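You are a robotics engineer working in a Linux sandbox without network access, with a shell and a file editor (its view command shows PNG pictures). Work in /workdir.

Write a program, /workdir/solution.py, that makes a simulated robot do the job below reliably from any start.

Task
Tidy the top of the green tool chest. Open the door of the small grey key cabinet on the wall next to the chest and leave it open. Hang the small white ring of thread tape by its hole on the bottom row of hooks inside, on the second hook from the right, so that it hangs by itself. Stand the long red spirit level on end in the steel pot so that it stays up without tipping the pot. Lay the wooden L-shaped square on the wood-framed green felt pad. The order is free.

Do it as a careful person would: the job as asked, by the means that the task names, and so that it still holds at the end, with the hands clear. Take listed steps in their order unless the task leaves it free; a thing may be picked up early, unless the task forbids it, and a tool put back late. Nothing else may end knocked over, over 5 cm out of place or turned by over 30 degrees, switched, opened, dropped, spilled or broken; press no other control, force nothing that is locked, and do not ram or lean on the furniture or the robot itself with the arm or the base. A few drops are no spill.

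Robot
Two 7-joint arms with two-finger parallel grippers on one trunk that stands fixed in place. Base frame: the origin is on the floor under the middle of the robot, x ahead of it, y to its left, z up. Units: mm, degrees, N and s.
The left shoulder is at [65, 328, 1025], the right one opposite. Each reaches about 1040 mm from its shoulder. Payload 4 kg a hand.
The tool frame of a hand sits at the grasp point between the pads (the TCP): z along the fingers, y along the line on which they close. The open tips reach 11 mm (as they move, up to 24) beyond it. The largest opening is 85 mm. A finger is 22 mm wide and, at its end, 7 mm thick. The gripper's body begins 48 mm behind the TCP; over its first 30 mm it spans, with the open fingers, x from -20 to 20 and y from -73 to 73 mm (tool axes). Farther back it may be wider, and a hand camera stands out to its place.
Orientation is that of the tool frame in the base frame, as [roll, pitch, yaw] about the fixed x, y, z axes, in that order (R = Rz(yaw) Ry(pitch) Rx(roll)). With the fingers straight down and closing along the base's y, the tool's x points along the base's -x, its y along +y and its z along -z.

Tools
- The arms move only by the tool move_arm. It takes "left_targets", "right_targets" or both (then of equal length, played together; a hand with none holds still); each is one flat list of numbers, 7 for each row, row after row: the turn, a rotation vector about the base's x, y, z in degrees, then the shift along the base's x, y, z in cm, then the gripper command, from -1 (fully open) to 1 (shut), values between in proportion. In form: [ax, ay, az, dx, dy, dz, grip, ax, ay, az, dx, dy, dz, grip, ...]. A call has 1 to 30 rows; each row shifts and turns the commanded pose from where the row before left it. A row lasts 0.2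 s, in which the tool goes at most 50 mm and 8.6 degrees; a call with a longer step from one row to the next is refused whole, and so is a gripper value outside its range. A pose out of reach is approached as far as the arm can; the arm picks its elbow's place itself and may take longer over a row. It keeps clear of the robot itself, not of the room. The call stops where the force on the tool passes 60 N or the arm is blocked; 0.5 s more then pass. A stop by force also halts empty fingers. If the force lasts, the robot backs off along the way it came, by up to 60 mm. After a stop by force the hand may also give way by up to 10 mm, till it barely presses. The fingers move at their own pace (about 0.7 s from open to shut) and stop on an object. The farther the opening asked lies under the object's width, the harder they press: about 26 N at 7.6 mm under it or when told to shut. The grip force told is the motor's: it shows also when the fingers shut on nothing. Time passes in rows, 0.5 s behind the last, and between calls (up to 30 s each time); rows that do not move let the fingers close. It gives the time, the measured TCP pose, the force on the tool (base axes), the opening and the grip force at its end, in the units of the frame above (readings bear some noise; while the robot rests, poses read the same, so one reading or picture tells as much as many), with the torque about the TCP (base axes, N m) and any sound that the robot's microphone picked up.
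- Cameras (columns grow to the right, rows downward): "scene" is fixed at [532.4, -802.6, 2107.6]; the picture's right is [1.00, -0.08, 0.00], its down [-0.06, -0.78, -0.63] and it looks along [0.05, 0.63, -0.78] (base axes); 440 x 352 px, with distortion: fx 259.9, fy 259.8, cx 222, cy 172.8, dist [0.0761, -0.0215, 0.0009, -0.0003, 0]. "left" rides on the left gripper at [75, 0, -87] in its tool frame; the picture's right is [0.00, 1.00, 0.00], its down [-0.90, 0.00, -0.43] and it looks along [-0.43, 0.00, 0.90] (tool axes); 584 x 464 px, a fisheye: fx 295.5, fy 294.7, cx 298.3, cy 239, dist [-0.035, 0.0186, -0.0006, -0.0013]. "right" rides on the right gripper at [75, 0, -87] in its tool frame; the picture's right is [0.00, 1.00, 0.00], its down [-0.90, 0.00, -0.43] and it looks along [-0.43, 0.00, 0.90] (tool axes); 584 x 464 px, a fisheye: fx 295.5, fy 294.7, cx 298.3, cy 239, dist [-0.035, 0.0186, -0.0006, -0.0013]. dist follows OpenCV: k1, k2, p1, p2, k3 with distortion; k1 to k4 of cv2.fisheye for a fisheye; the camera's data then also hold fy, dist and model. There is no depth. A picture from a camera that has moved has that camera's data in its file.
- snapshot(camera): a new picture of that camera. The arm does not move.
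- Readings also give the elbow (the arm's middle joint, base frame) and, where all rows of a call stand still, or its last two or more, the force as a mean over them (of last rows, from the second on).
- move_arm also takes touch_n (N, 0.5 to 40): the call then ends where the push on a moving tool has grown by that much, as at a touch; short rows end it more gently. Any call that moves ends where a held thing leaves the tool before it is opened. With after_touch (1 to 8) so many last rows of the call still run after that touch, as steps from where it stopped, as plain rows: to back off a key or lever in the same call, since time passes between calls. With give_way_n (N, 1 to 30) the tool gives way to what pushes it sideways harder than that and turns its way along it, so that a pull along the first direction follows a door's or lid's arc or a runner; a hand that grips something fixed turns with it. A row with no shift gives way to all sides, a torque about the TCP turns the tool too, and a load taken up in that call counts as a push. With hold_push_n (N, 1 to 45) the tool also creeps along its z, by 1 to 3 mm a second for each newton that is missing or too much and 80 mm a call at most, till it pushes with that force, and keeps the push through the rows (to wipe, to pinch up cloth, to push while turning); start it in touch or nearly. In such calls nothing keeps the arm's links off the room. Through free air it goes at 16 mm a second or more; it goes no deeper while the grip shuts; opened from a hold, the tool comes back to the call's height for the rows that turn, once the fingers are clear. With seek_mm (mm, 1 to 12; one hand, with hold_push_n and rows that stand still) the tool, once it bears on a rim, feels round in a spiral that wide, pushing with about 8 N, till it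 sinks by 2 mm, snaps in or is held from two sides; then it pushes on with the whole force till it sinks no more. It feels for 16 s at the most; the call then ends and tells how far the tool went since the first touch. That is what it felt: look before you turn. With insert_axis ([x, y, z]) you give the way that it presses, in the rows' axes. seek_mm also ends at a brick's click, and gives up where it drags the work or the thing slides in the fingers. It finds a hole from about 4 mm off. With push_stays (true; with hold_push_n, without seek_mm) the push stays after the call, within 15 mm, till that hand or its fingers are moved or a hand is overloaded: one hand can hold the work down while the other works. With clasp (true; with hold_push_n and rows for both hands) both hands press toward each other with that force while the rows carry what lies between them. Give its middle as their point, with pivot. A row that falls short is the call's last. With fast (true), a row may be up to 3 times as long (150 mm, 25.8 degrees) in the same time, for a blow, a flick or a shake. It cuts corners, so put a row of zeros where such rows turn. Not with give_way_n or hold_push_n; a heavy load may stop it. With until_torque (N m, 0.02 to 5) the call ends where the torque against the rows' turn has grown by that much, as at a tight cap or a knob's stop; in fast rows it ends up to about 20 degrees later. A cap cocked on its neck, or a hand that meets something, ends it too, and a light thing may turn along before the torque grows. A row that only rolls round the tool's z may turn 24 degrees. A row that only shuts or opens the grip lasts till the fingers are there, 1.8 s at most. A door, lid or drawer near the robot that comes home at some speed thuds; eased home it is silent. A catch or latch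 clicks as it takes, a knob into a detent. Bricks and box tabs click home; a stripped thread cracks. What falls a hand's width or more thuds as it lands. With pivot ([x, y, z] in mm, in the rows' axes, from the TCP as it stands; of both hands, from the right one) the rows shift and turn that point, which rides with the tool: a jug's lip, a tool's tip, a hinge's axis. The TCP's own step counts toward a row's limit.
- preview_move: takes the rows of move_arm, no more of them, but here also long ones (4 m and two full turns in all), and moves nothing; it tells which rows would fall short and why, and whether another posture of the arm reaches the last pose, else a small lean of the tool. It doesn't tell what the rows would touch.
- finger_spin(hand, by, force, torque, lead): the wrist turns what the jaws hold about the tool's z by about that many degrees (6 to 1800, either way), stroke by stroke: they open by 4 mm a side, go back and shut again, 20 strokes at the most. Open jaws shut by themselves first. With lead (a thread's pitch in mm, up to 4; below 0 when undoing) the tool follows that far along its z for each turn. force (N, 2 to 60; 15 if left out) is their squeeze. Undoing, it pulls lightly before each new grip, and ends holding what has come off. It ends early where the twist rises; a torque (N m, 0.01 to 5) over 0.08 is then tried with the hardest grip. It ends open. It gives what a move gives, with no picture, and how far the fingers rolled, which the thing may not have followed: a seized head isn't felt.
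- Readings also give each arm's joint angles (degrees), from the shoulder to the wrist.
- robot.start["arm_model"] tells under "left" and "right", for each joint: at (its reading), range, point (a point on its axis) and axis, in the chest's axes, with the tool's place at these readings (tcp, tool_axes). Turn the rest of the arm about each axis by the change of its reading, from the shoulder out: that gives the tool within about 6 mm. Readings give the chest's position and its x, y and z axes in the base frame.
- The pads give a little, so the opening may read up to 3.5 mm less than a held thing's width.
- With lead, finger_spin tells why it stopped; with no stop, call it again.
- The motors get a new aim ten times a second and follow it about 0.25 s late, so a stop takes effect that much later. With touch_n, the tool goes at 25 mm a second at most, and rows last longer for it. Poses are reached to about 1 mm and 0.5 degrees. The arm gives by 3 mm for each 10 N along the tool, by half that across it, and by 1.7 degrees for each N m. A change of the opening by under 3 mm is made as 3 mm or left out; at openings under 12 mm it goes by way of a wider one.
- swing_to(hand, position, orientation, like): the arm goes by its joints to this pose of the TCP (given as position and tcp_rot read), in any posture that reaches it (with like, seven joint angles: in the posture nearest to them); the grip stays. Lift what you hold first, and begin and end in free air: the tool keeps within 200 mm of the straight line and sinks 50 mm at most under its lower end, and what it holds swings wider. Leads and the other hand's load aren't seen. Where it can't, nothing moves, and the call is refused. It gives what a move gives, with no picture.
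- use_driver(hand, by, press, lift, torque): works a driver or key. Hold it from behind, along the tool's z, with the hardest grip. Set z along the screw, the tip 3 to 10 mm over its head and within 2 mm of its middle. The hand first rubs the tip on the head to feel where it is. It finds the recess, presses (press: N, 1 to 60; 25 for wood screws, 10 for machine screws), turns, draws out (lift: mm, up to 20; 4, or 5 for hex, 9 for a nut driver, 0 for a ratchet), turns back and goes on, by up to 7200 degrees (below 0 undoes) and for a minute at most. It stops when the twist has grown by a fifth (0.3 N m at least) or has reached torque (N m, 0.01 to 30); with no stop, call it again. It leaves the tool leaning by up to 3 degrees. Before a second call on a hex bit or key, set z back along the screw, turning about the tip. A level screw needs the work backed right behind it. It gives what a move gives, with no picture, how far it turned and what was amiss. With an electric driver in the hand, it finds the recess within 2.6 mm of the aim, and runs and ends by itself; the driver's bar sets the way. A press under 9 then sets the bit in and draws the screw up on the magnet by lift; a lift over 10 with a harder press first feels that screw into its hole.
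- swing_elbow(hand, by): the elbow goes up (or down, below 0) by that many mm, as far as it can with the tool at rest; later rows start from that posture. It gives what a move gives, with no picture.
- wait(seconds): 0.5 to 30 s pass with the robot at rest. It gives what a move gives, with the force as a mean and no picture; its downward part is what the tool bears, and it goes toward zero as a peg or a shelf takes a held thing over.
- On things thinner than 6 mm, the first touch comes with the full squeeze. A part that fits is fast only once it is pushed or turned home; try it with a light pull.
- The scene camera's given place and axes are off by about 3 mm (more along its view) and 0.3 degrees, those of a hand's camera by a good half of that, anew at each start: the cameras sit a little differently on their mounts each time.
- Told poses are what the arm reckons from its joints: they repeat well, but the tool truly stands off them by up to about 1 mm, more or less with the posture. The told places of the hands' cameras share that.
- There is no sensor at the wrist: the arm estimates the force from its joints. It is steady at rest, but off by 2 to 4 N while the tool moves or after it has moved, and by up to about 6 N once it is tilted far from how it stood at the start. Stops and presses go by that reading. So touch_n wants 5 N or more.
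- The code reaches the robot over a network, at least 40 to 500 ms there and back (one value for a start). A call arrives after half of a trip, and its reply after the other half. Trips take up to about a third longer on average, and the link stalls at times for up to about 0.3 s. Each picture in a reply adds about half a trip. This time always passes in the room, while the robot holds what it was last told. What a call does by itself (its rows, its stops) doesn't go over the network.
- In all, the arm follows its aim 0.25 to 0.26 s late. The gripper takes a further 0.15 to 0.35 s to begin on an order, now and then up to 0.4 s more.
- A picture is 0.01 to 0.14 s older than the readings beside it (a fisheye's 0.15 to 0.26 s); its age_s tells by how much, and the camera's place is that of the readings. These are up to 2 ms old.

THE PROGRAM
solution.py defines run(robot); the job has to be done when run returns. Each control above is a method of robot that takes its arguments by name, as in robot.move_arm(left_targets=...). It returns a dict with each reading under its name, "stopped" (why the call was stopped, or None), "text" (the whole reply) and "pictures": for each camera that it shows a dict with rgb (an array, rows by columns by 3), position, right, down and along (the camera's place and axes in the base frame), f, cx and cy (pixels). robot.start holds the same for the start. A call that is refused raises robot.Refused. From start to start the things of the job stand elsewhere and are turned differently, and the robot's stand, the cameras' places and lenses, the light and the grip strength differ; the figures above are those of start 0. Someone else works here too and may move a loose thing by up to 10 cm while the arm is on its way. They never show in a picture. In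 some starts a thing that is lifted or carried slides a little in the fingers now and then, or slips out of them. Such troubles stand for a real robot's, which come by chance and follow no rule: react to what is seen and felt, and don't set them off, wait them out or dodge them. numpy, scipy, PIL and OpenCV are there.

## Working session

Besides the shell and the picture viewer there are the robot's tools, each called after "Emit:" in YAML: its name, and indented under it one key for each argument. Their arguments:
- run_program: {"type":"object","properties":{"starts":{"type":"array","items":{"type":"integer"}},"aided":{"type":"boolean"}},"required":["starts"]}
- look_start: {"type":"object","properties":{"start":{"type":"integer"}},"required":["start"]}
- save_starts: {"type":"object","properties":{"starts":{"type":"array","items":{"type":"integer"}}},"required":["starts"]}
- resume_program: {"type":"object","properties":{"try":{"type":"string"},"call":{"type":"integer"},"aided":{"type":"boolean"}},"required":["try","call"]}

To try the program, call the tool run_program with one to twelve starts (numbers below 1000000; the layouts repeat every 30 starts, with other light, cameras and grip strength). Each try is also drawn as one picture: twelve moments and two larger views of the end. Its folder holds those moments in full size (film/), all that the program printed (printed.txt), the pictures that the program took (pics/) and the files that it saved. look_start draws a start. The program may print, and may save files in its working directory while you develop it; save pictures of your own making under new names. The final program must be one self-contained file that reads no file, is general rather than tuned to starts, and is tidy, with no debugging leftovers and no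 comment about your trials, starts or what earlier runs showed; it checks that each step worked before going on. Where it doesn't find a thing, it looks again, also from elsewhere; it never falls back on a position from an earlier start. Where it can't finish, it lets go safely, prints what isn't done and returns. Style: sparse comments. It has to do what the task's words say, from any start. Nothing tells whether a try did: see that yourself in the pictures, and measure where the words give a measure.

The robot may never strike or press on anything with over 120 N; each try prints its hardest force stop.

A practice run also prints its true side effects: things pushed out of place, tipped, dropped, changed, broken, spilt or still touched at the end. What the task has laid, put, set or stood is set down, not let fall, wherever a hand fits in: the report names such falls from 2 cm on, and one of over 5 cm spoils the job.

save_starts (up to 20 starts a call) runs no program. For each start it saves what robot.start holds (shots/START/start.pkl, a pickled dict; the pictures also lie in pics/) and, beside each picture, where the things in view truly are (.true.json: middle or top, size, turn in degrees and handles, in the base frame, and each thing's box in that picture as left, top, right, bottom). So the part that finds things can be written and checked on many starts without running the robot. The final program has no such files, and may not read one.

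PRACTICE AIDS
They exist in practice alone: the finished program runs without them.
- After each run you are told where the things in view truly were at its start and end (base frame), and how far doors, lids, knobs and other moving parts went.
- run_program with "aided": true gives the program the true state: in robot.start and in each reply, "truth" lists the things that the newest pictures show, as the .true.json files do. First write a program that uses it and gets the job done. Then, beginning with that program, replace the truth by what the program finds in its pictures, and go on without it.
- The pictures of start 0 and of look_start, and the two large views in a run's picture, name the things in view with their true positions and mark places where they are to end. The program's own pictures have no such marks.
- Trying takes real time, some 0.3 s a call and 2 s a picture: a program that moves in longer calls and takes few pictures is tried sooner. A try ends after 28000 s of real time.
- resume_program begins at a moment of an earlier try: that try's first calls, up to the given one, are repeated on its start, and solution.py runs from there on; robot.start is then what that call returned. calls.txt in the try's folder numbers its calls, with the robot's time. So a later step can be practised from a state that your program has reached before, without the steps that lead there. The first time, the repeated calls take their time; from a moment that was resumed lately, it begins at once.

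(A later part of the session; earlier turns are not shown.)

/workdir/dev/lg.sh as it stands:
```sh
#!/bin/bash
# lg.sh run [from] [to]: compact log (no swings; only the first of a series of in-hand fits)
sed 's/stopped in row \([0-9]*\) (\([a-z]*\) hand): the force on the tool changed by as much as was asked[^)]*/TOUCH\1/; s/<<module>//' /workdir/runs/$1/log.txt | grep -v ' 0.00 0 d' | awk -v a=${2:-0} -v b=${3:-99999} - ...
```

```bash
cd /workdir && cat src/g_handling.py
```

```text
# A way to hold a thing: its pose in the tool frame, a sideways lean of the hand, and the width gripped.
Grasp = namedtuple("Grasp", "grip lean width cost")


def grasp_at(thing, point, heading, tilt, width, cost, lean=0, rise=2):
    """A grasp with the tips `rise` over the thing's foot; the fingers tilt toward the heading and close across it."""
    R = turn(UP, heading) @ turn([0, 1, 0], -tilt) @ np.diag([1.0, -1, -1])
    side = -1 if tilt < 0 else 1
    corner = R @ [-11 * side, 0, finger_reach(width)]
    lowest = np.r_[point[:2], thing.floor + rise] - turn(UP, heading)[:, 0] * side * 11 * (1 - abs(tilt) / 45)
    return Grasp(inv(pose(R, lowest - corner)) @ thing.pose, lean, width, cost)


def heading_of(direction):
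    return np.degrees(np.arctan2(direction[1], direction[0]))


def clear_width(width):
    return min(width + 32, OPEN)


class Handler(Scene):
    """Picks things up and sets them down."""

    pot_home = None

    def read(self, reply):
        stopped = super().read(reply)
        for arm in self.arms:
            if arm.load and arm.opening < arm.load.grasp.width - 9:
                thing = self.unload(arm)
                self.put(thing, thing.pose if thing is self.pot else None, sure=False)
                raise Trouble(f"the {thing.name} slipped out of the fingers")
        return stopped

    def unload(self, arm):
        thing, arm.load = arm.load, None
        thing.grip = None
        self.put(thing, thing.pose)
        return thing

    @contextmanager
    def supposing(self, **changed):
        solids, self.solids = self.solids, {**self.solids, **changed}
        yield
        self.solids = solids

    def room_for(self, thing, poses):
        """The least free space round the thing at each of the poses on the mat."""
        others = [solid for name, group in self.solids.items() if name not in ("mat", thing.name) for solid in group]
        return spare(np.array([thing.balls_at(T)[:, :3] for T in poses]), thing.balls[:, 3], others)

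    def pick_stroke(self, arm, thing, grasp):
        T = thing.pose @ inv(grasp.grip)
        T = pose(turn(np.cross(T[:3, 1], UP), grasp.lean) @ T[:3, :3], T[:3, 3] + UP * abs(grasp.lean) / 4)
        ground = ["mat", "pad"] if thing.floor > MAT else ["mat"]
        opened = self.space(arm, clear_width(grasp.width), touch=ground)
        load = thing.balls_at(inv(T) @ thing.pose) - [0, 0, 0, 3]
        shut = self.space(arm, grasp.width, load, ground, **{thing.name: []})
        above = shifted(T, 75 * unit(UP - T[:3, 2]))
        return Stroke(arm, above, [(T, opened), (shifted(T, 20 * UP), shut), (above, shut)], grasp.cost, grasp=grasp)

    def plan_pick(self, thing, groups, onward, bound=np.inf):
        """The pick that costs least with its best onward stroke, and that cost. Each group's grasps share a sequel."""
        picks = [best_strokes([self.pick_stroke(arm, thing, grasp) for grasp in group])
                 for arm in self.arms if not arm.load for group in groups]
        best = None
        for pick in sorted(filter(None, picks), key=lambda plan: plan.cost):
            if pick.cost + 20 > bound:
                break
            grasp = pick.stroke.grasp
            with self.supposing(**{thing.name: []}):
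                sequel = best_strokes(onward(pick.stroke.arm, grasp.grip, grasp.width), pick.last, CARRY_COST)
            total = pick.cost + (sequel.cost if sequel else REGRASP_COST)
            if total < bound:
                best, bound = pick, total
        return best, bound

    def seize(self, thing, plan, stroke):
        """Goes to the thing, looks at it again and shuts the fingers on it; gives the rest of the stroke."""
        arm, grasp = plan.stroke.arm, plan.stroke.grasp
        self.grip(arm, clear_width(grasp.width))
        self.travel(plan)
        self.confirm(self.picture(arm), thing, 20)
        above, at, *rest = stroke(arm, thing, grasp).check()
        with self.or_back_to(arm, above):
            self.move(arm, above)
            self.move(arm, at, touch_n=10)
            self.confirm(self.picture(arm), thing, 6, strict=False)
            self.grip(arm, 0)
            if abs(arm.opening - grasp.width + 1.5) > 5:
                self.grip(arm, clear_width(grasp.width))
                raise Trouble(f"the fingers missed the {thing.name}")
        arm.load, thing.grasp, thing.grip = thing, grasp, grasp.grip
        thing.rest, thing.taken_at = shifted(thing.pose, (MAT - thing.floor) * UP), at @ grasp.grip
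        self.put(thing, thing.pose)
        return rest

    def take(self, thing, grasps, onward):
        """The arm that holds the thing, after picking it up if need be."""
        if thing.grip is not None:
            return next(arm for arm in self.arms if arm.load is thing)
        self.locate(thing)
        plan, cost = self.plan_pick(thing, grasps(), onward)
        if cost > 65 and self.make_room(thing, grasps(), onward, cost):
            self.locate(thing)
            plan, cost = self.plan_pick(thing, grasps(), onward)
        if not plan:
            raise Trouble(f"no hand reaches the {thing.name}")
        arm = plan.stroke.arm
        self.move(arm, *self.seize(thing, plan, self.pick_stroke), mm=10)
        self.measure_grip(arm, self.picture(arm))
        return arm

    def make_room(self, thing, groups, onward, cost):
        """Slides the pot aside if that makes it much easier to handle the thing; tells whether it did."""
        pot = self.pot
        if self.level.placed or not pot.sure:
            return False
        with self.supposing(pot=[]):
            free, least = self.plan_pick(thing, groups, onward, cost - 20)
        home = pot.pose[:3, 3] if self.pot_home is None else self.pot_home
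        plan, bound = None, cost - 12
        for radius, extra in ((38, 0), (80, 15), (120, 20))[:1 if thing is self.level else 3]:
            for x, y in circle(radius, 12):
                goal = pose(p=home + [x, y, 0])
                room = self.room_for(pot, [pot.pose] + between(pot.pose, goal, 10, 360))
                if free and bound > least + extra + 5 and room[-1] > 8 and room.min() > min(room[0] - 1, 6):
                    with self.supposing(pot=POT.solids(goal)):
                        better, total = self.plan_pick(thing, groups, onward, bound - extra)
                    if better and (slide := self.plan_slide(goal[:3, 3])):
                        plan, bound = slide, total + extra
        if plan:
            self.pot_home = home
            self.slide_pot(plan)
        return bool(plan)

    def slide_stroke(self, arm, pot, grasp, goal):
        """Takes the pot by its top and moves it, barely lifted, to the goal."""
        pick = self.pick_stroke(arm, pot, grasp)
        (at, opened), (_, shut), _ = pick.legs
        by = goal - pot.pose[:3, 3]
        after = self.space(arm, OPEN, pot=POT.solids(pose(p=goal)))
        legs = [(at, opened), (shifted(at, 7 * UP), shut), (shifted(at, by + 7 * UP), shut), (shifted(at, by), shut),
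                (shifted(pick.first, by), after)]
        return Stroke(arm, pick.first, legs, grasp.cost, grasp=grasp, goal=goal)

    def plan_slide(self, goal):
        grasps = [grasp_at(self.pot, self.pot.pose[:3, 3], heading, tilt, 70, tilt / 2, rise=104)
                  for heading in range(0, 360, 30) for tilt in (0, 15, 30)]
        return best_strokes([self.slide_stroke(arm, self.pot, grasp, goal)
                             for arm in self.arms if not arm.load for grasp in grasps])

    def slide_pot(self, plan):
        arm, pot = plan.stroke.arm, self.pot
        lifted, over, at, back = self.seize(pot, plan, partial(self.slide_stroke, goal=plan.stroke.goal))
        try:
            self.move(arm, lifted, over, mm=5)
            self.lower(arm, at)
        finally:
            if arm.load:
                self.unload(arm)
            self.put(pot, pose(p=np.r_[pot.pose[:2, 3], pot.rest[2, 3]]))
            self.grip(arm, OPEN)
            self.follow(arm, shifted(arm.tcp, gap(at, back)[0]), mm=12)
        self.confirm(self.picture(arm), pot, 20)

    def return_pot(self):
        if self.pot_home is not None and not self.level.placed:
            self.locate(self.pot)
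            away = self.pot.pose[:3, 3] - self.pot_home
            if np.linalg.norm(away) > 45:
                plan = self.plan_slide(self.pot_home + 15 * unit(away))
                if not plan:
                    raise Trouble("the pot can't be put back")
                self.slide_pot(plan)

    def measure_grip(self, arm, view, swivel=0):
        """Finds how the load sits in the fingers, between which it can slide and swivel."""
        thing, nominal = arm.load, arm.load.grasp.grip

        def fits(swivel, angles):
            return [fit(thing.shape, arm.tcp @ pose(turn([0, 1, 0], angle), (x, 0, z)) @ thing.grip, [view],
                        (6, 0.6, 6, 0.4, swivel, 0.4), axes=arm.tcp[:3, :3], spans=(8, 5, 3, 2, 1.5))
                    for x, z, angle in product((0, -12, 12, -24, 24), (0, -11, 11), angles)]

        found, *others = fits(swivel, [0])
        if found.share < 0.7:
            others += fits(thing.swivel, thing.swivel * np.array([0, -3, 3]))
        found = max([found] + [f for f in others if f.share > 0.7 and f.merit > found.merit + 2], key=lambda f: f.merit)
        if found.share < 0.4 or found.count < 15:
            raise Trouble(f"the {thing.name} can't be made out in the hand")
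        shift, rotation = gap(nominal, inv(arm.tcp) @ found.pose)
        thing.grip = pose(turn([0, 1, 0], rotation[1]) @ nominal[:3, :3], nominal[:3, 3] + shift * [1, 0, 1])
        thing.pose = arm.tcp @ thing.grip

    def look_with_other_hand(self, arm, thing):
        before, thing.sure = thing.pose, False
        self.locate(thing)
        self.other(arm).settled = True
        if not close(before, thing.pose, 20, 10):
            raise Trouble(f"the {thing.name} has moved")

    def carry(self, arm, onward):
        """Takes the load to the beginning of the best onward stroke."""
        thing = arm.load
        plan = best_strokes(onward(arm, thing.grip, thing.grasp.width), weight=CARRY_COST)
        if not plan:
            self.set_aside(arm)
            raise Trouble(f"the {thing.name} has to be taken another way")
        self.travel(plan)
        return plan.stroke

    def place_stroke(self, arm, thing, grip, width, T, reach, touch, cost=0.0, **notes):
        """Comes down with the thing from `reach` away to T, lets go and draws back."""
        at = T @ inv(grip)
        loaded = self.space(arm, width, thing.balls_at(grip), touch)
        opened = self.space(arm, clear_width(width), touch=touch)
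        back = shifted(at, reach * unit(UP - at[:3, 2]))
        return Stroke(arm, back, [(shifted(at, 25 * UP), loaded), (at, loaded), (back, opened)], cost, **notes)

    def lower(self, arm, at):
        """Goes down until the load bears, which is expected at the given pose."""
        if arm.tcp[2, 3] > at[2, 3] + 12:
            self.move(arm, shifted(at, 9 * UP), touch_n=9)
        for _ in range(3):
            touched = self.follow(arm, shifted(at, -10 * UP), mm=1, touch_n=5)
            if arm.tcp[2, 3] < at[2, 3] + 3:
                break
        if not touched or not close(arm.tcp, at, 9):
            raise Trouble(f"the {arm.load.name} did not come to bear")

    def release(self, arm, back, width=None):
        thing = self.unload(arm)
        self.grip(arm, width or clear_width(thing.grasp.width))
        self.move(arm, back, mm=12)

    def set_aside(self, arm):
        """Puts the load down on a free part of the mat, at worst where it was taken from."""
        thing = arm.load
        places = [pose(turn(UP, yaw) @ thing.rest[:3, :3], (x, y, thing.rest[2, 3])) for yaw in range(0, 360, 30)
                  for x, y, _ in grid_points(self.chest, (-240, 241), (-120, 161), 0, 40).reshape(-1, 3)]
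        options = [(T, max(40 - room, 0) + self.rng.uniform(0, 40))
                   for T, room in zip(places, self.room_for(thing, places)) if room > 8] + [(thing.taken_at, 80)]
        plan = best_strokes([self.place_stroke(arm, thing, thing.grip, thing.grasp.width, T, 80, ["mat", "pad"], cost)
                             for T, cost in options])
        if not plan:
            raise Trouble(f"there is no room to put the {thing.name} down")
        self.travel(plan)
        _, above, at, back = plan.stroke.check()
        with self.or_back_to(arm, above):
            self.move(arm, above)
            self.lower(arm, at)
        self.release(arm, back)
        thing.sure = False
```

```bash
cd /workdir && cat src/c_motion.py
```

```text
class Trouble(Exception):
    pass


class Missing(Trouble):
    """A thing was looked for from all sides in vain."""


class Solid:
    """A box in some frame or, with a radius and no extent in x and y, a cylinder along its z."""

    def __init__(self, frame, x, y, z, radius=0.0):
        low, high = np.array([x, y, z], float).T
        self.local = inv(frame @ pose(p=(low + high) / 2))
        self.half, self.radius = (high - low) / 2, radius

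    def distance(self, points):
        x, y, z = np.abs(self.local[:3, :3] @ points.reshape(-1, 3).T + self.local[:3, 3:]) - self.half[:, None]
        flat = signed_length(x, y) - self.radius
        return signed_length(flat, z).reshape(points.shape[:-1])

    def blocks(self, eye, points, grow=0.0):
        """Which of the points it hides from the eye."""
        e = apply(self.local, eye)
        d = apply(self.local, points) - e + 1e-7
        half = self.half + [self.radius, self.radius, 0] + grow
        a, b = (-half - e) / d, (half - e) / d
        enter, leave = np.minimum(a, b).max(-1), np.maximum(a, b).min(-1)
        if self.radius:
            square = d[..., 0] ** 2 + d[..., 1] ** 2
            middle = -(d[..., :2] @ e[:2]) / square
            span = np.sqrt(np.maximum(middle ** 2 - (e[:2] @ e[:2] - half[0] ** 2) / square, 0))
            enter, leave = np.maximum(enter, middle - span), np.minimum(leave, middle + span)
        return np.maximum(enter, 0) < np.minimum(leave, 1)


def signed_length(a, b):
    return np.sqrt(np.maximum(a, 0) ** 2 + np.maximum(b, 0) ** 2) + np.minimum(np.maximum(a, b), 0)


def spare(centres, radii, solids, balls=None):
    """The least free space round each row of balls, up to FAR."""
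    least = np.full(len(centres), FAR)
    if not centres.size:
        return least
    low, high = centres.min((0, 1)), centres.max((0, 1))
    middle, extent = (low + high) / 2, np.linalg.norm(high - low) / 2 + radii.max() + FAR
    for solid in solids:
        if solid.distance(middle) < extent:
            least = np.minimum(least, (solid.distance(centres) - radii).min(1))
    if balls is not None:
        for *point, radius in balls[np.linalg.norm(balls[:, :3] - middle, axis=1) - balls[:, 3] < extent]:
            least = np.minimum(least, (np.linalg.norm(centres - point, axis=2) - radii).min(1) - radius)
    return least


def finger_reach(width):
    return np.sqrt(57.15 ** 2 - (width / 2 - 5.4) ** 2) - 32.5


def finger_balls(width):
    tip = finger_reach(width)
    return np.array([(x, side * (width / 2 + 4), tip - back, 6.5)
                     for side in (1, -1) for x in (-5.5, 5.5) for back in (5.5, 17, 29)])


def gripper_balls(width):
    linkage = [(width / 2 + 13, finger_reach(width) - 50, 19), (50, -66, 25), (17, -68, 24), (45, -90, 24)]
    return np.array([(0, side * y, z, r) for side in (1, -1) for y, z, r in linkage]
                    + [(-38, 0, -100, 29), (55, 27, -148, 27), (55, -27, -148, 27), (0, 0, -108, 42), (0, 0, -145, 47),
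                       (80, 0, -100, 25), (48, 0, -112, 22)])


def link_balls(joints):
    first, second, share, radii = LINKS.T
    share = share[:, None]
    return joints[:, first.astype(int)] * (1 - share) + joints[:, second.astype(int)] * share, radii


def raised_elbow(joints):
    """The robot tends to raise an elbow that is sent low. Gives the joints then, and the elbow's angle from the top."""
    shoulder, elbow, wrist = joints[:, 1], joints[:, 3], joints[:, 5]
    line = unit(wrist - shoulder)
    out = elbow - shoulder - line * ((elbow - shoulder) * line).sum(1, keepdims=True)
    radius, top = np.linalg.norm(out, axis=1, keepdims=True), unit(UP - line * line[:, 2:])
    angle = np.degrees(np.arccos(np.clip((unit(out) * top).sum(1), -1, 1)))
    joints = joints.copy()
    joints[:, 3] += radius * unit(unit(out) + 1.1 * ramp(angle, 35, 90)[:, None] * top) - out
    return joints, angle


def carried(balls, R, p):
    return p[:, None] + balls[:, :3] @ R.transpose(0, 2, 1), balls[:, 3]


class Space:
    """What one arm has to keep clear of. Fingers and load may touch the solids named in `touch`."""

    def __init__(self, kin, solids, other=None, width=OPEN, load=None, touch=()):
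        self.kin, self.other = kin, other
        self.solids, self.untouched, self.outside = (
            [s for name, group in solids.items() if name not in spared for s in group] for spared in ([], touch, ["trunk"]))
        self.column = Solid(pose(p=kin.shoulder), (0, 0), (0, 0), (-300, 45), 60)
        self.body = gripper_balls(width)
        self.tips = finger_balls(width) if load is None else np.vstack([finger_balls(width), load])

    def hand(self, R, p):
        return np.minimum(spare(*carried(self.body, R, p), self.solids + [self.column], self.other),
                          spare(*carried(self.tips, R, p), self.untouched + [self.column], self.other))

    def links(self, joints, R, p):
        centres, radii = link_balls(joints)
        raised = link_balls(raised_elbow(joints)[0])[0]
        least = np.minimum(spare(centres, radii, self.solids, self.other), spare(raised[:, 3:6], radii[3:6], self.outside))
        outer, sizes = carried(np.vstack([self.body[-7:], self.tips[::3]]), R, p)
        for k in (0, 2, 4):
            least = np.minimum(least, (np.linalg.norm(outer - centres[:, k:k + 1], axis=2) - sizes).min(1) - radii[k])
        return least

    def __call__(self, q):
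        joints, _, R, p = self.kin.chain(q)
        return np.minimum(self.hand(R, p), self.links(joints, R, p))


class Stroke:
    """Straight tool moves from `first` through legs of (pose, space), with a cost of its own."""

    def __init__(self, arm, first, legs, cost=0.0, **notes):
        self.arm, self.first, self.legs, self.cost = arm, first, legs, cost
        self.__dict__.update(notes)

    def steps(self):
        poses = [self.first]
        for k, (T, space) in enumerate(self.legs):
            poses = poses[-1:] + between(poses[-1], T, 25, 6)
            yield np.array(poses[k > 0:]), space

    def rehearse(self, q=None):
        """Costs, first and last postures of the ways in which the arm can do this, best first."""
        kin = self.arm.kin
        nothing = np.zeros(0), np.zeros((0, 7)), np.zeros((0, 7))
        if not all(kin.reaches(T) for T in [self.first] + [T for T, _ in self.legs]):
            return nothing
        steps = list(self.steps())
        hand, grace = FAR, 0 if q is None else GRACE
        for Ts, space in steps:
            hand = min(hand, space.hand(Ts[:, :3, :3], Ts[:, :3, 3]).min())
            if hand < -grace:
                return nothing
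        q = first = kin.postures(self.first) if q is None else np.atleast_2d(q)
        worst = np.zeros(len(q))
        for Ts, space in steps:
            for T in Ts:
                if not len(q):
                    return nothing
                before = q
                q, miss = kin.track(q, T, 3)
                joints, _, R, p = kin.chain(q)
                room, margin, pace = space.links(joints, R, p), kin.margin(q), np.abs(q - before).max(1)
                worst = np.maximum(worst, np.maximum(40 - room, 0) + 1.5 * np.maximum(20 - margin, 0)
                                   + 1.5 * np.maximum(28 - q[:, 3], 0) + np.maximum(pace - 12, 0))
                good = (miss < 1.5) & (room > -grace) & (margin > 5 - grace) & (pace < 30)
                q, first, worst = q[good], first[good], worst[good]
        if len(q):
            worst += 0.4 * np.maximum(raised_elbow(kin.chain(first)[0])[1] - 55, 0)
        order = np.argsort(worst)
        return worst[order] + self.cost + 1.5 * max(15 - hand, 0), first[order], q[order]

    def possible(self):
        lead_in = Stroke(self.arm, self.arm.tcp, [(self.first, self.legs[0][1])] + self.legs)
        return len(lead_in.rehearse(self.arm.q)[0]) > 0

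    def check(self):
        """The poses of the stroke, provided that the arm can make it from where it stands."""
        if not self.possible():
            raise Trouble(f"the {self.arm.name} arm has no room for its next move")
        return [self.first] + [T for T, _ in self.legs]


Plan = namedtuple("Plan", "cost stroke firsts last")


def best_strokes(strokes, start=None, weight=TRAVEL_COST):
    """The cheapest Plan, counting the way from `start` or from where the arm is; None if no stroke can be made."""
    best = None
    for stroke in sorted(strokes, key=lambda s: s.cost):
        if best and stroke.cost + 8 > best.cost:
            break
        costs, first, last = stroke.rehearse()
        costs = costs + weight * np.linalg.norm(first - (stroke.arm.q if start is None else start), axis=1)
        costs += BUMP_COST * (cdist(first, stroke.arm.bumps, "chebyshev") < 30).sum(1)
        order = np.argsort(costs)
        if len(order) and (not best or costs[order[0]] < best.cost):
            order = order[costs[order] < costs[order[0]] + 8][:6]
            best = Plan(costs[order[0]], stroke, first[order], last[order[0]])
    return best


class Router:
    """Finds joint moves from a posture to one of several goals, by growing a tree from either side."""

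    def __init__(self, space, start, goals, shunned, rng):
        self.space, self.shunned, self.rng = space, shunned, rng
        self.ends = np.vstack([start, goals])
        self.tight = space(self.ends) - 1

    def advance(self, a, b, margin):
        """The share of each way from a to b that is free. Close to a tight end less room is asked."""
        a, b = np.broadcast_arrays(np.atleast_2d(a), b)
        counts = (np.abs(b - a).sum(1) / 6).astype(int) + 1
        way, share = np.repeat(np.arange(len(a)), counts), np.concatenate([np.arange(1, n + 1) / n for n in counts])
        q = a[way] + share[:, None] * (b - a)[way]
        away = cdist(q, self.ends, "chebyshev")
        blocked = self.space(q) < np.minimum(margin, (self.tight + 0.6 * away).min(1))
        blocked |= cdist(q, self.shunned, "chebyshev").min(1, initial=np.inf) < np.minimum(20, away.min(1))
        free = np.ones(len(a))
        np.minimum.at(free, way[blocked], (share - 1 / counts[way])[blocked])
        return free

    def connect(self, margin, rounds):
        kin, rng = self.space.kin, self.rng
        q, parent = self.ends, np.arange(len(self.ends))
        side, fresh = parent > 0, parent[1:]
        for k in range(rounds):
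            distances = cdist(q[fresh], q) + 1e6 * (side[fresh, None] == side)
            order = np.argsort(distances.min(1))[:8]
            a, b = fresh[order], distances.argmin(1)[order]
            joined = np.flatnonzero(self.advance(q[a], q[b], margin) == 1)
            if len(joined):
                path = sorted([a[joined[0]], b[joined[0]]], key=lambda node: side[node])
                while parent[path[0]] != path[0]:
                    path.insert(0, parent[path[0]])
                while parent[path[-1]] != path[-1]:
                    path.append(parent[path[-1]])
                return q[path]
            aims = rng.choice(q, 40) + rng.normal(size=(40, 7)) * rng.uniform(10, 35 + 3 * k, (40, 1))
            aims = np.clip(aims, kin.low + [8, 8, 8, 15, 8, 8, 8], kin.high - 8)
            near = (cdist(aims, q) + 1e6 * (side == k % 2)).argmin(1)
            share = self.advance(q[near], aims, margin)[:, None]
            grown = share[:, 0] > 0
            fresh = np.r_[0, len(q) + np.arange(grown.sum())]
            q = np.vstack([q, (q[near] + np.where(share < 1, 0.8 * share, 1) * (aims - q[near]))[grown]])
            parent, side = np.r_[parent, near[grown]], np.r_[side, side[near[grown]]]
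        return None

    def shorten(self, path, margin):
        for k in range(12):
            last = np.flatnonzero(np.r_[1, self.advance(path[0], path[2:], margin) == 1]).max() if len(path) > 2 else 0
            path = np.delete(path, np.arange(1, last + 1), 0)[::-1]
            for n in range(1, len(path) - 1):
                a, via, b = path[n - 1:n + 2]
                options = via + ((a + b) / 2 - via) * self.rng.uniform(0, 1, (10, 7)) ** self.rng.uniform(0.3, 3, (10, 1))
                options = options[(self.advance(a, options, margin) == 1) & (self.advance(b, options, margin) == 1)]
                path[n] = min([via, *options], key=lambda q: np.linalg.norm(q - a) + np.linalg.norm(q - b))
        return path

    def route(self):
        for margin, rounds in ((35, 12), (25, 20), (12, 40)):
            path = self.connect(margin, rounds)
            if path is not None:
                path = self.shorten(path, margin)
                return [piece for a, b in zip(path, path[1:])
                        for piece in np.linspace(a, b, int(np.abs(a - b).max() / 55) + 2)[1:]]
        return None


class Arm:
    def __init__(self, name, kin):
        self.name, self.kin = name, kin
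        self.width = OPEN
        self.load = None
        self.settled = False
        self.lens_error = np.zeros(3)
        self.bumps = np.zeros((0, 7))

    def read(self, reply):
        self.q = np.array(reply[self.name + "_joint angles"], float)
        self.tcp = pose(Rotation.from_euler("xyz", reply[self.name + "_tcp_rot"], degrees=True).as_matrix(),
                        reply[self.name + "_position"])
        self.opening = reply[self.name + "_opening"]
        if self.load:
            self.load.pose = self.tcp @ self.load.grip

    def balls(self, q=None, loaded=True):
        joints, _, R, p = self.kin.chain(self.q if q is None else q)
        hand = np.vstack([gripper_balls(self.opening), finger_balls(self.opening)[::3]])
        if loaded and self.load:
            hand = np.vstack([hand, self.load.balls_at(self.load.grip)])
        return np.vstack([np.column_stack([c[0], r]) for c, r in (link_balls(joints), carried(hand, R, p))])


class Mover:
    """Moves the arms among the solids known so far. An arm that isn't `settled` makes way for the other."""

    def __init__(self, robot):
        self.robot = robot
        start = robot.start
        trunk = pose(np.array(start["chest axes"], float).T, start["chest position"])
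        self.arms = [Arm(name, Kinematics(start["arm_model"][name], trunk)) for name in ("left", "right")]
        self.solids = {"trunk": [Solid(trunk, *box) for box in TRUNK]}
        self.work_zones = []
        self.rng = np.random.default_rng(0)
        self.read(start)

    def read(self, reply):
        for arm in self.arms:
            arm.read(reply)
        return reply["stopped"]

    def other(self, arm):
        return self.arms[self.arms[0] is arm]

    def space(self, arm, width, load=None, touch=(), **changed):
        other = self.other(arm)
        solids = {**self.solids, **changed,
                  "other shoulder": [Solid(pose(p=other.kin.shoulder), (0, 0), (0, 0), (-300, 60), 65)]}
        return Space(arm.kin, solids, other.balls() if other.settled or other.load else None, width, load, touch)

    def present_space(self, arm, **changed):
        return self.space(arm, arm.opening, arm.load.balls_at(arm.load.grip) if arm.load else None, **changed)

    def rows(self, arm, rows, **options):
        command = float(np.clip(1 - 2 * arm.width / OPEN, -1, 1))
        flat = [float(v) for shift, rotation in rows for v in (*rotation, *(np.asarray(shift) / 10), command)]
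        return self.read(self.robot.move_arm(**{arm.name + "_targets": flat}, **options))

    def grip(self, arm, width):
        if arm.width != width:
            arm.width = width
            self.rows(arm, [(np.zeros(3), np.zeros(3))] * 3)

    def press_down(self, arm, force, twists):
        self.rows(arm, [(np.zeros(3), twist * UP) for twist in twists], hold_push_n=force, insert_axis=[0, 0, -1])

    def follow(self, arm, *targets, mm=25, degrees=5, **options):
        """Straight moves through the targets; tells why the arm stopped early, if it did."""
        poses = [arm.tcp]
        for T in targets:
            poses += between(poses[-1], T, mm, degrees)
        rows = [gap(a, b) for a, b in zip(poses, poses[1:])]
        for k in range(0, len(rows), 30):
            stopped = self.rows(arm, rows[k:k + 30], **options)
            if stopped:
                return stopped
        return None

    def move(self, arm, *targets, **options):
        stopped = self.follow(arm, *targets, **options)
        if stopped or not close(arm.tcp, targets[-1], 8):
            raise Trouble(f"the {arm.name} arm did not get where it was sent ({stopped or 'short'})")

    @contextmanager
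    def or_back_to(self, arm, *poses):
        """In case of trouble the tool draws back through these poses."""
        try:
            yield
        except Trouble:
            self.follow(arm, *poses, mm=12)
            raise

    def swing_to(self, arm, q):
        T = arm.kin.forward(q)
        return self.read(self.robot.swing_to(hand=arm.name, position=T[:3, 3].tolist(), like=q.tolist(),
                                             orientation=roll_pitch_yaw(T[:3, :3]).tolist()))

    def swing(self, arm, q, depth=0):
        """A move by the joints, in halves where the robot refuses it whole. If it meets something, it goes back."""
        before = arm.q
        try:
            stopped = self.swing_to(arm, q)
        except self.robot.Refused:
            return depth < 2 and self.swing(arm, (before + q) / 2, depth + 1) and self.swing(arm, q, depth + 1)
        if stopped:
            arm.bumps = np.vstack([arm.bumps, arm.q, q])
            self.swing_to(arm, before)
            raise Trouble(f"the {arm.name} arm was stopped on its way ({stopped})")
        return True

    def drive(self, arm, goals):
        """Brings the arm to one of the postures, by a new route whenever it strays or is refused."""
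        shunned = arm.bumps
        for _ in range(6):
            space = self.present_space(arm)
            space.other = self.other(arm).balls()
            path = Router(space, arm.q, goals, shunned, self.rng).route()
            if path is None:
                break
            for q in path:
                if not self.swing(arm, q):
                    shunned = np.vstack([shunned, (arm.q + 2 * q) / 3])
                    break
                if q is path[-1]:
                    return
                if np.abs(arm.q - q).max() > 12:
                    break
        raise Trouble(f"the {arm.name} arm found no way")

    def park(self, arm, keep_off):
        """Takes an arm out of the work zones and off the given postures of the other arm."""
        other = self.other(arm)
        space = self.present_space(arm, zones=self.work_zones)
        space.other = np.vstack([other.balls(q) for q in (other.q, *keep_off)])
        if space(arm.q)[0] < 25:
            q = arm.q[None]
            for spread in (60, 40, 25, 15):
                tried = self.rng.choice(q, 2000) + self.rng.normal(size=(2000, 7)) * spread
                q = np.vstack([q, np.clip(tried, arm.kin.low + 20, arm.kin.high - 20)])
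                q = q[np.argsort(np.linalg.norm(q - arm.q, axis=1) - 5 * space(q))[:12]]
            self.drive(arm, q[:4])
        arm.settled = True

    def travel(self, plan):
        arm = plan.stroke.arm
        other = self.other(arm)
        if not (other.settled or other.load):
            self.park(other, (plan.firsts[0], plan.last))
        arm.settled = False
        self.drive(arm, plan.firsts)
        return arm
```

```bash
cd /workdir && cat src/f_scene.py
```

```text
class Thing:
    """A loose thing: how it looks, where it was last seen, and how it sits in the hand while it is held."""

    def __init__(self, name, shape, likeness, yaws, least, balls=(), swivel=0, rests=(np.eye(3),)):
        self.name, self.shape, self.likeness, self.yaws, self.least = name, shape, likeness, yaws, least
        self.balls, self.swivel, self.rests = np.array(balls, float), swivel, rests
        self.pose = self.grip = self.grasp = self.rest = self.taken_at = None
        self.sure = self.placed = False

    @property
    def floor(self):
        """The height of what it lies on: the mat or the pad."""
        raised = apply(self.pose, self.shape.edges[:, 0])[:, 2].min() > MAT + PAD_HEIGHT / 2
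        return MAT + PAD_HEIGHT * (raised and self.shape is not POT)

    def balls_at(self, T):
        return np.column_stack([apply(T, self.balls[:, :3]), self.balls[:, 3]])

    def accepts(self, found):
        return found.share > (0.56 if self.shape is POT else 0.7) and found.count >= self.least


def loose_things():
    bar = [(x, y, 0, 15) for x in np.linspace(-213, 213, 19) for y in (-14, 14)]
    wall = [(x, y, z, 10) for x, y in circle(26, 10) for z in (-55, -20, 20, 55)]
    legs = [(a, -45, 0, 17) for a in np.linspace(-48, 48, 7)] + [(-45, a, 0, 17) for a in np.linspace(-30, 48, 6)]
    ring = [(x, y, 0, 10) for x, y in circle(18.5, 10)]
    return [Thing("level", LEVEL, red, np.arange(0, 180, 2), 45, bar, 6, [turn([1, 0, 0], a) for a in (90, 0, 180, 270)]),
            Thing("pot", POT, steel_line, [0], 28, wall),
            Thing("pad", PAD, wood, np.arange(0, 180, 4), 55),
            Thing("square", SQUARE, wood, np.arange(0, 360, 5), 60, legs, 3),
            Thing("tape", TAPE, white, [0], 35, ring, 1.5)]


class Scene(Mover):
    """Keeps track of the chest, the key cabinet and the loose things by looking at them."""

    def __init__(self, robot):
        super().__init__(robot)
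        self.things = loose_things()
        self.level, self.pot, self.pad, self.square, self.tape = self.things
        self.chest = self.cabinet = self.door = None
        for arm in self.arms:
            view = View(robot.start["pictures"][arm.name])
            found = fit(FINGERS, arm.tcp, [view], (5, 5, 5, 0, 0, 0), axes=arm.tcp[:3, :3], spans=(7, 5, 3, 2, 1, 1))
            if found.share > 0.5:
                arm.lens_error = apply(inv(arm.tcp), found.pose[:3, 3])

    def view(self, picture, arm=None):
        view = View(picture, self.solids["trunk"])
        for each in self.arms:
            balls = each.balls(loaded=False)
            view.blockers += ball_solids(balls[:len(LINKS) - 2] if each is arm else balls)
        if arm:
            view.blockers += hand_solids(arm.tcp, arm.opening)
            view.eye -= arm.tcp[:3, :3] @ arm.lens_error
        return view

    def picture(self, arm):
        self.read(self.robot.wait(seconds=0.5))
        return self.view(self.robot.snapshot(camera=arm.name)["pictures"][arm.name], arm)

    def hiding(self, *but):
        """The solids of the things, which may hide others."""
        return [solid for thing in self.things if thing.pose is not None and thing not in but
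                for solid in thing.shape.solids(thing.pose)]

    def put(self, thing, T, sure=True):
        thing.pose, thing.sure = T, sure
        self.solids[thing.name] = [] if T is None or thing.grip is not None else thing.shape.solids(T)

    def set_chest(self, T):
        self.chest = T
        body, *rim = CHEST.solids(T)
        self.solids["mat"] = [body]
        self.solids["chest"] = rim + [Solid(T, *box) for box in CHEST_HANDLES]
        self.solids["room"] = [Solid(T, *box) for box in SURROUNDINGS]
        self.set_cabinet(T @ pose(p=CABINET_FROM_CHEST))

    def set_cabinet(self, T):
        self.cabinet = T
        hooks = [Solid(T, (41, 69), (y - 2, y + 2), (z - 21, z + 2)) for z in RAILS for y in HOOKS]
        self.solids["hook"] = [hooks.pop(TARGET_HOOK)]
        self.solids["case"] = hooks + [Solid(T, *box) for box in CASE_WALLS + [((68, 80), (-298, 0), (-178, 180))]]
        self.work_zones = [Solid(T, (-360, 80), (-450, 110), (-280, 300)),
                           Solid(self.chest, (-400, 470), (-240, 380), (-100, 700))]
        self.set_door(self.door)

    def leaf_pose(self, angle):
        return self.cabinet @ flat_pose(0, 0, 0, -angle)

    def door_solids(self, angle):
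        T = self.leaf_pose(angle)
        return {"leaf": LEAF.solids(T) + [Solid(T, *LOCK_BOX)], "knob": [Solid(T, *KNOB_BOX)]}

    def set_door(self, angle):
        self.door = angle
        self.solids.update(self.door_solids(angle or 0))
        self.solids["door doubt"] = [Solid(self.cabinet, (-70, 80), (-330, 30), (-210, 210))] if angle is None else []

    def plan_look(self, target, eyes, arms=None, above=14, rolls=(0, 35, -35, 75, -75), wanted=None):
        """A plan to bring a free hand's camera to one of the (place, cost) with a clear view of the target."""
        wanted = np.atleast_2d(target if wanted is None else wanted)
        strokes = []
        for arm in arms or [arm for arm in self.arms if not arm.load]:
            space = self.present_space(arm)
            walls = self.solids["leaf"] + self.solids["room"]
            if space.other is not None:
                walls = walls + ball_solids(self.other(arm).balls(loaded=False))
            for eye, cost in eyes:
                if any(solid.blocks(eye, wanted, 10).any() for solid in walls):
                    continue
                for roll in rolls:
                    R = tool_axes(target - eye, UP) @ turn(UP, roll) @ turn([0, 1, 0], CAMERA_PITCH - above)
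                    T = pose(R, eye - R @ CAMERA)
                    strokes.append(Stroke(arm, T, [(T, space)], cost + abs(roll) / 5 + 15 * arm.settled))
        return best_strokes(strokes)

    def look(self, target, eyes, **options):
        """The view from one of the eyes, or None if no hand gets there."""
        plan = self.plan_look(target, eyes, **options)
        return plan and self.picture(self.travel(plan))

    def chest_views(self):
        """One view after another of the chest's top, from its middle, from either end and from closer by."""
        for x, y, reach in ((0, 0, 500), (200, 60, 380), (-190, 60, 380), (170, -90, 330), (-170, -90, 330), (0, 110, 330)):
            eyes = [(apply(self.chest, (x + dx, y + dy, reach + dz)), (abs(dx) + dy - 130) / 12 + abs(dz) / 8)
                    for dx in (0, -90, 90) for dy in (130, 220, 320) for dz in (0, -70)]
            view = self.look(apply(self.chest, (x, y, 0)), eyes, above=17)
            if view:
                yield view

    def survey(self):
        pictures = self.robot.start["pictures"]
        views = [self.view(pictures["scene"])] + [self.view(pictures[arm.name], arm) for arm in self.arms]
        chest, sure = find_chest(views)
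        for arm in sorted(self.arms, key=lambda a: np.linalg.norm(a.tcp[:3, 3] - chest[:3, 3])):
            if not sure:
                self.move(arm, pose(turn([0, 1, 0], -35) @ arm.tcp[:3, :3], arm.tcp[:3, 3] + [0, 0, 130]))
                views.append(self.picture(arm))
                chest, sure = find_chest(views)
        if not sure:
            raise Trouble("the tool chest was not found")
        self.set_chest(chest)
        self.solids["clutter"] = [Solid(chest, (-345, 345), (-235, 235), (0, 140))]
        views = []
        for view in self.chest_views():
            views.append(view)
            self.set_chest(fit(CHEST, self.chest, views, (15, 15, 0, 0, 0, 2), self.hiding(), spans=(25, 15, 8, 5, 3)).pose)
            if all([thing.sure or self.search(thing, views) for thing in self.things]):
                break
        self.solids["clutter"] = find_clutter(self.chest, views, self.hiding())

    def search(self, thing, views):
        pad = self.solids.get("pad", []) if thing in (self.square, self.tape) else []
        found = find_on_chest(thing, self.chest, views, self.hiding(thing), pad)
        if thing.accepts(found):
            self.put(thing, found.pose)
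        return thing.accepts(found)

    def sighting(self, thing, view):
        """True if the view shows the thing, wherever; False if it is missing from its place; else None."""
        if thing.pose is None:
            return self.search(thing, [view])
        others = self.hiding(thing)
        found = fit(thing.shape, thing.pose, [view], (10, 10, 0, 0, 0, 5 * (len(thing.yaws) > 1)), others)
        if thing.accepts(found) or found.share > 0.8 and found.count > thing.least / 2:
            self.put(thing, found.pose)
            return True
        missing = found.share < 0.4 and len(thing.shape.showing(thing.pose, view, others)[0]) >= thing.least
        if (missing or not thing.sure) and self.search(thing, [view]):
            return True
        return False if missing else None

    def update(self, view):
        """Follows the things that lie on the chest."""
        return {thing: self.sighting(thing, view) for thing in self.things if not thing.placed and thing.grip is None}

    def confirm(self, view, thing, mm, strict=True):
        """Makes sure that the thing lies where it was last seen; unless strict, that nothing speaks against it."""
        before = thing.pose
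        seen = self.update(view)[thing]
        if seen is False or strict and not seen:
            thing.sure = False
            raise Trouble(f"the {thing.name} does not show where it was")
        if not close(before, thing.pose, mm, 10):
            raise Trouble(f"the {thing.name} has moved")
        return seen

    def locate(self, thing):
        """Looks for the thing unless its place is known."""
        views = []
        spots = self.chest_views()
        while not thing.sure:
            views.append(next(spots, None))
            if views[-1] is None:
                raise Missing(f"the {thing.name} was not found")
            if not self.update(views[-1])[thing] and len(views) > 1:
                self.search(thing, views)

    def cabinet_views(self):
        """One view after another of the key cabinet's front."""
        for y, z in ((-170, 20), (-260, -60), (-90, 90)):
            eyes = [(apply(self.cabinet, (x, y + dy, z + dz)), abs(x + 370) / 10 + abs(dy) / 8 + abs(dz) / 10)
                    for x in (-370, -440, -310) for dy in (0, -70, 70) for dz in (0, -80)]
            view = self.look(apply(self.cabinet, (-15, -150, 0)), eyes, above=15)
            if view:
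                yield view

    def find_cabinet(self):
        views = []
        for view in self.cabinet_views():
            views.append(view)
            found = max((fit(SHUT_CABINET, self.cabinet @ pose(p=(0, y, z)), views, (12, 20, 20, 0, 0, 0.4),
                             axes=self.cabinet[:3, :3], spans=(25, 15, 8, 5, 3, 2))
                         for y in range(-120, 121, 40) for z in (-40, 0, 40)), key=lambda f: f.merit)
            if found.share > 0.5 and found.count > 50:
                self.door = 0
                return self.set_cabinet(found.pose)
        raise Trouble("the key cabinet was not found")

    def measure_door(self, view):
        """The door's angle as the view shows it, or None."""
        fits = []
        for angle in range(0, 110, 3):
            _, _, offsets, strong = find_edges(LEAF, self.leaf_pose(angle), view, self.solids["room"], 8)
            fits.append((strong * np.exp(-(offsets / 4) ** 2)).sum() ** 2 / (len(strong) + 1))
        T = self.leaf_pose(3 * int(np.argmax(fits)))
        found = fit(LEAF, T, [view], (1, 1, 1, 0, 0, 5), spans=(10, 6, 4, 3))
        if found.share > 0.55 and found.count > 35:
            return -gap(self.cabinet, found.pose)[1][2]
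        return None

    def measure_hooks(self, view):
        found = fit(HOOK_RAILS, self.cabinet, [view], (4, 4, 3, 0, 0, 0.3), self.hiding() + self.solids["leaf"],
                    self.cabinet[:3, :3], (7, 5, 3, 2, 1.5, 1))
        good = found.share > 0.55 and found.count > 60
        if good:
            self.set_cabinet(found.pose)
        return good
```

```bash
cd /workdir && dev/lg.sh 024_start22 235 352 | cut -c1-210 | head -90
```

```text
[239.8 c94] PIC 94 right picture<lay_square
[239.8 c94] TRUE held square in tool [ 4.9 -46.8 29.8] [ 917. -208. 1098.] 79.0 0
[239.8 c94] grip square [ 5.6 -45. 30. ] [-135. 0. -90.]
[241.9 c95] mv r lay_square 4 [ 44. -5.8 -86.2] p [ 928.6 -255.5 1030. ] F [1.6 1.1 1.2] o 30.0 
[243.0 c97] PIC 97 right picture<lay_square
[243.0 c97] TRUE held square in tool [ 4.5 -46.8 29.8] [ 960. -213. 1011.] 80.0 0
[243.0 c97] grip square [ 5.6 -45. 30.1] [-135. 0. -90.]
[244.5 c98] mv r lay_square 1 [-0.2 -1.4 0.2] p [ 928. -256.5 1029.3] F [1.9 0.7 0.4] o 30.0 
[245.8 c99] mv r lower<lay_square 1 [ 0. 0.2 -16. ] p [ 928.1 -256.2 1013.6] F [1.5 1.2 1.6] o 30.0 
[249.2 c100] mv r lower<lay_square 20 [ -0.1 -0.1 -19.3] p [ 928.3 -256.1 1004.8] F [1.5 0.9 0.8] o 30.0 TOUCH14
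[251.0 c101] mv r grip<release 3 [0. 0. 0.] p [ 928.3 -256.1 1004.8] F [1.3 0.1 0. ] o 62.0 
[253.6 c102] mv r release<lay_square 10 [-45.5 7.9 110.4] p [ 882.1 -247.8 1114.5] F [0.5 1.2 0.6] o 62.0 
[254.7 c104] PIC 104 right picture<lay_square
[254.7 c104] TRUE square [ 961. -214. 987.] 80.0 0
[254.7 c104] fit SQUARE check_square<lay_square 0.92 122 d [0.4 2. 1.1] [0.2 0.8 0.1]
[257.7 c105] mv r grip<seize 3 [0. 0. 0.] p [ 882.2 -248.1 1114.7] F [0.7 1. 0.7] o 53.8 
[257.7 c105] PLAN seize<take right 14 [ 675.9 -331.5 1062.8] [-180. -14. 45.] tilt 14 lean 0
[264.2 c109] PIC 109 right picture<seize
[264.2 c109] fit LEVEL sighting<update 0.97 111 d [-2. 2.8 0. ] [0. 0. 0.1]
[265.4 c110] mv r seize<take 1 [-2.6 2.7 0.1] p [ 672.7 -329.1 1063. ] F [1.1 0.3 1. ] o 53.8 
[269.0 c111] mv r seize<take 4 [ 7.7 6.9 -74.7] p [ 681.1 -321.6 987.3] F [0.2 0. 0.2] o 53.8 
[270.1 c113] PIC 113 right picture<seize
[272.2 c114] mv r grip<seize 3 [0. 0. 0.] p [ 681.1 -322.3 988.1] F [ 1.1 1. -1. ] o 21.8 
[274.6 c115] mv r take<stand_level 9 [-7.1 -6.4 74.7] p [ 673.5 -329. 1063.5] F [-0.5 -0.4 0.1] o 0.0 stopped in row 9 (right hand): the held thing left the tool; th
[274.6 c115] PRINT stand_level: the level slipped out of the fingers
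[274.6 c115] PLAN chest_views<locate right 24 [ 584.2 -235.3 1277.7] [-180. -28.7 -10.6] 
[281.4 c119] PIC 119 right picture<chest_views
[281.4 c119] TRUE level [ 654. -302. 971.] 45.0 90
[281.4 c119] search level [ 655.9 -300.1 970.9] [-0. -0. 44.9]
[288.8 c120] mv r grip<seize 3 [0. 0. 0.] p [ 584.2 -235. 1277.4] F [ 1.6 -0.6 0.4] o 84.2 
[288.8 c120] PLAN seize<take right 9 [ 626.2 -329.7 1057.8] [-180. -0. 44.9] tilt 0 lean 0
[295.2 c124] PIC 124 right picture<seize
[296.3 c125] mv r seize<take 1 [-2.5 -1. -0.3] p [ 623.6 -331.1 1057.7] F [1.2 1. 0.6] o 84.2 
[299.9 c126] mv r seize<take 3 [ 0.1 0.4 -74.9] p [ 623.9 -330.2 982.8] F [-0.4 -0.1 0.6] o 84.2 
[301.0 c128] PIC 128 right picture<seize
[303.1 c129] mv r grip<seize 3 [0. 0. 0.] p [ 623.9 -330.6 983.2] F [0.8 0.4 2.1] o 51.9 
[305.3 c130] mv r take<stand_level 8 [-0.2 -0.1 74.6] p [ 623.3 -330.8 1057. ] F [ 0.5 -1.1 -4.1] o 51.9 
[306.4 c132] PIC 132 right picture<take
[306.4 c132] TRUE held level in tool [41.9 -0.3 11.7] [ 653. -301. 1045.] 44.0 90
[306.4 c132] grip level [41.8 0. 12.3] [-180. -0. -0.]
[306.4 c132] PLAN carry<stand_level right 19 [ 683.6 -95.1 1396.8] [-173.6 90. 146.4] 
[310.9 c133] REFUSED swing_to it found no way there; nothing moved [ 61.4 42. 38.3 41.7 62.1 76.7 102.2]
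[312.8 c134] REFUSED swing_to it found no way there; nothing moved [ 61.4 42. 38.3 41.7 62.1 76.7 102.2]
[315.4 c136] PLAN watch_pot<stand_level left 40 [ 520.3 -40.2 1143. ] [ -0. -89.2 160. ] 
[330.2 c142] PIC 142 left picture<aim_level
[330.2 c142] TRUE held level in tool [41.7 1.8 19.2] [ 700. -106. 1355.] -39.0 90
[330.2 c142] grip level [41.2 0. 19.8] [-180. -6.4 -0. ]
[330.2 c142] fit POT aim_level<stand_level 0.90 54 d [-1.5 0.5 0.8] [0. 0. 0.]
[330.2 c142] PRINT stand_level: the right arm has no room for its next move
[330.2 c142] PLAN carry<stand_level right 54 [ 679.5 -104.2 1398.1] [-180. 83.6 -180. ] 
[334.9 c143] PLAN watch_pot<stand_level left 20 [ 528.4 -104.2 1187.2] [-180. -74.4 -0. ] 
[338.7 c146] PIC 146 left picture<aim_level
[338.7 c146] TRUE held level in tool [42.2 2.6 19.9] [ 695. -102. 1354.] -1.0 90
[338.7 c146] grip level [42.4 0. 21.1] [-180. -6.7 -0. ]
[338.7 c146] fit PAD sighting<update 0.93 84 d [-3. 0.7 0. ] [0. 0. 0.4]
[338.7 c146] fit POT aim_level<stand_level 1.00 60 d [ 0.2 0. -0.2] [0. 0. 0.]
[338.7 c146] PRINT stand_level: the right arm has no room for its next move
[338.7 c146] PLAN carry<stand_level right 47 [ 680.1 -113.4 1399.5] [-180. 83.3 -140. ] 
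[345.2 c148] PLAN watch_pot<stand_level left 32 [ 536.3 -159.9 1187.2] [-180. -74.4 20. ] 
[349.1 c151] PIC 151 left picture<aim_level
[349.1 c151] TRUE held level in tool [41.8 1.7 20.5] [ 691. -102. 1355.] -58.0 90
[349.1 c151] grip level [44.4 0. 25.1] [-180. -6.9 -0. ]
[349.1 c151] fit POT aim_level<stand_level 1.00 60 d [-0.4 -0.1 0.4] [0. 0. 0.]
[349.1 c151] PRINT stand_level: the right arm has no room for its next move
[349.1 c151] PLAN set_aside<free_hands right 101 [ 698.3 -277. 1070.4] [180. -6.9 44.8] 
[349.1 c151] PRINT free_hands: the right arm found no way
[349.1 c151] PLAN set_aside<free_hands right 119 [ 698.3 -277. 1070.4] [180. -6.9 44.8] 
[349.1 c151] PRINT free_hands: the right arm found no way
[349.1 c151] PLAN set_aside<free_hands right 99 [ 698.3 -277. 1070.4] [180. -6.9 44.8] 
[349.1 c151] PRINT free_hands: the right arm found no way
[349.1 c151] PLAN set_aside<free_hands right 96 [ 698.3 -277. 1070.4] [180. -6.9 44.8] 
[349.1 c151] PRINT free_hands: the right arm found no way
[349.1 c151] PLAN set_aside<free_hands right 96 [ 698.3 -277. 1070.4] [180. -6.9 44.8] 
[349.1 c151] PRINT free_hands: the right arm found no way
[349.1 c151] PLAN set_aside<free_hands right 121 [ 698.3 -277. 1070.4] [180. -6.9 44.8] 
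[349.1 c151] PRINT free_hands: the right arm found no way
[349.1 c151] PLAN set_aside<free_hands right 116 [ 698.3 -277. 1070.4] [180. -6.9 44.8] 
[349.1 c151] PRINT free_hands: the right arm found no way
[349.1 c151] PLAN set_aside<free_hands right 101 [ 698.3 -277. 1070.4] [180. -6.9 44.8] 
[349.1 c151] PRINT free_hands: the right arm found no way
[349.1 c151] PLAN set_aside<free_hands right 98 [ 698.3 -277. 1070.4] [180. -6.9 44.8] 
[349.1 c151] PRINT free_hands: the right arm found no way
[349.1 c151] PLAN set_aside<free_hands right 120 [ 698.3 -277. 1070.4] [180. -6.9 44.8] 
[349.1 c151] PRINT free_hands: the right arm found no way
[349.1 c151] PLAN set_aside<free_hands right 101 [ 698.3 -277. 1070.4] [180. -6.9 44.8] 
[349.1 c151] PRINT free_hands: the right arm found no way
[349.1 c151] PLAN set_aside<free_hands right 95 [ 698.3 -277. 1070.4] [180. -6.9 44.8] 
[349.1 c151] PRINT free_hands: the right arm found no way
[349.1 c151] PLAN carry<stand_level right 55 [ 677.6 -90.4 1307.9] [ 0. -83.1 140. ] 
[349.1 c151] PRINT stand_level: the right arm found no way
```

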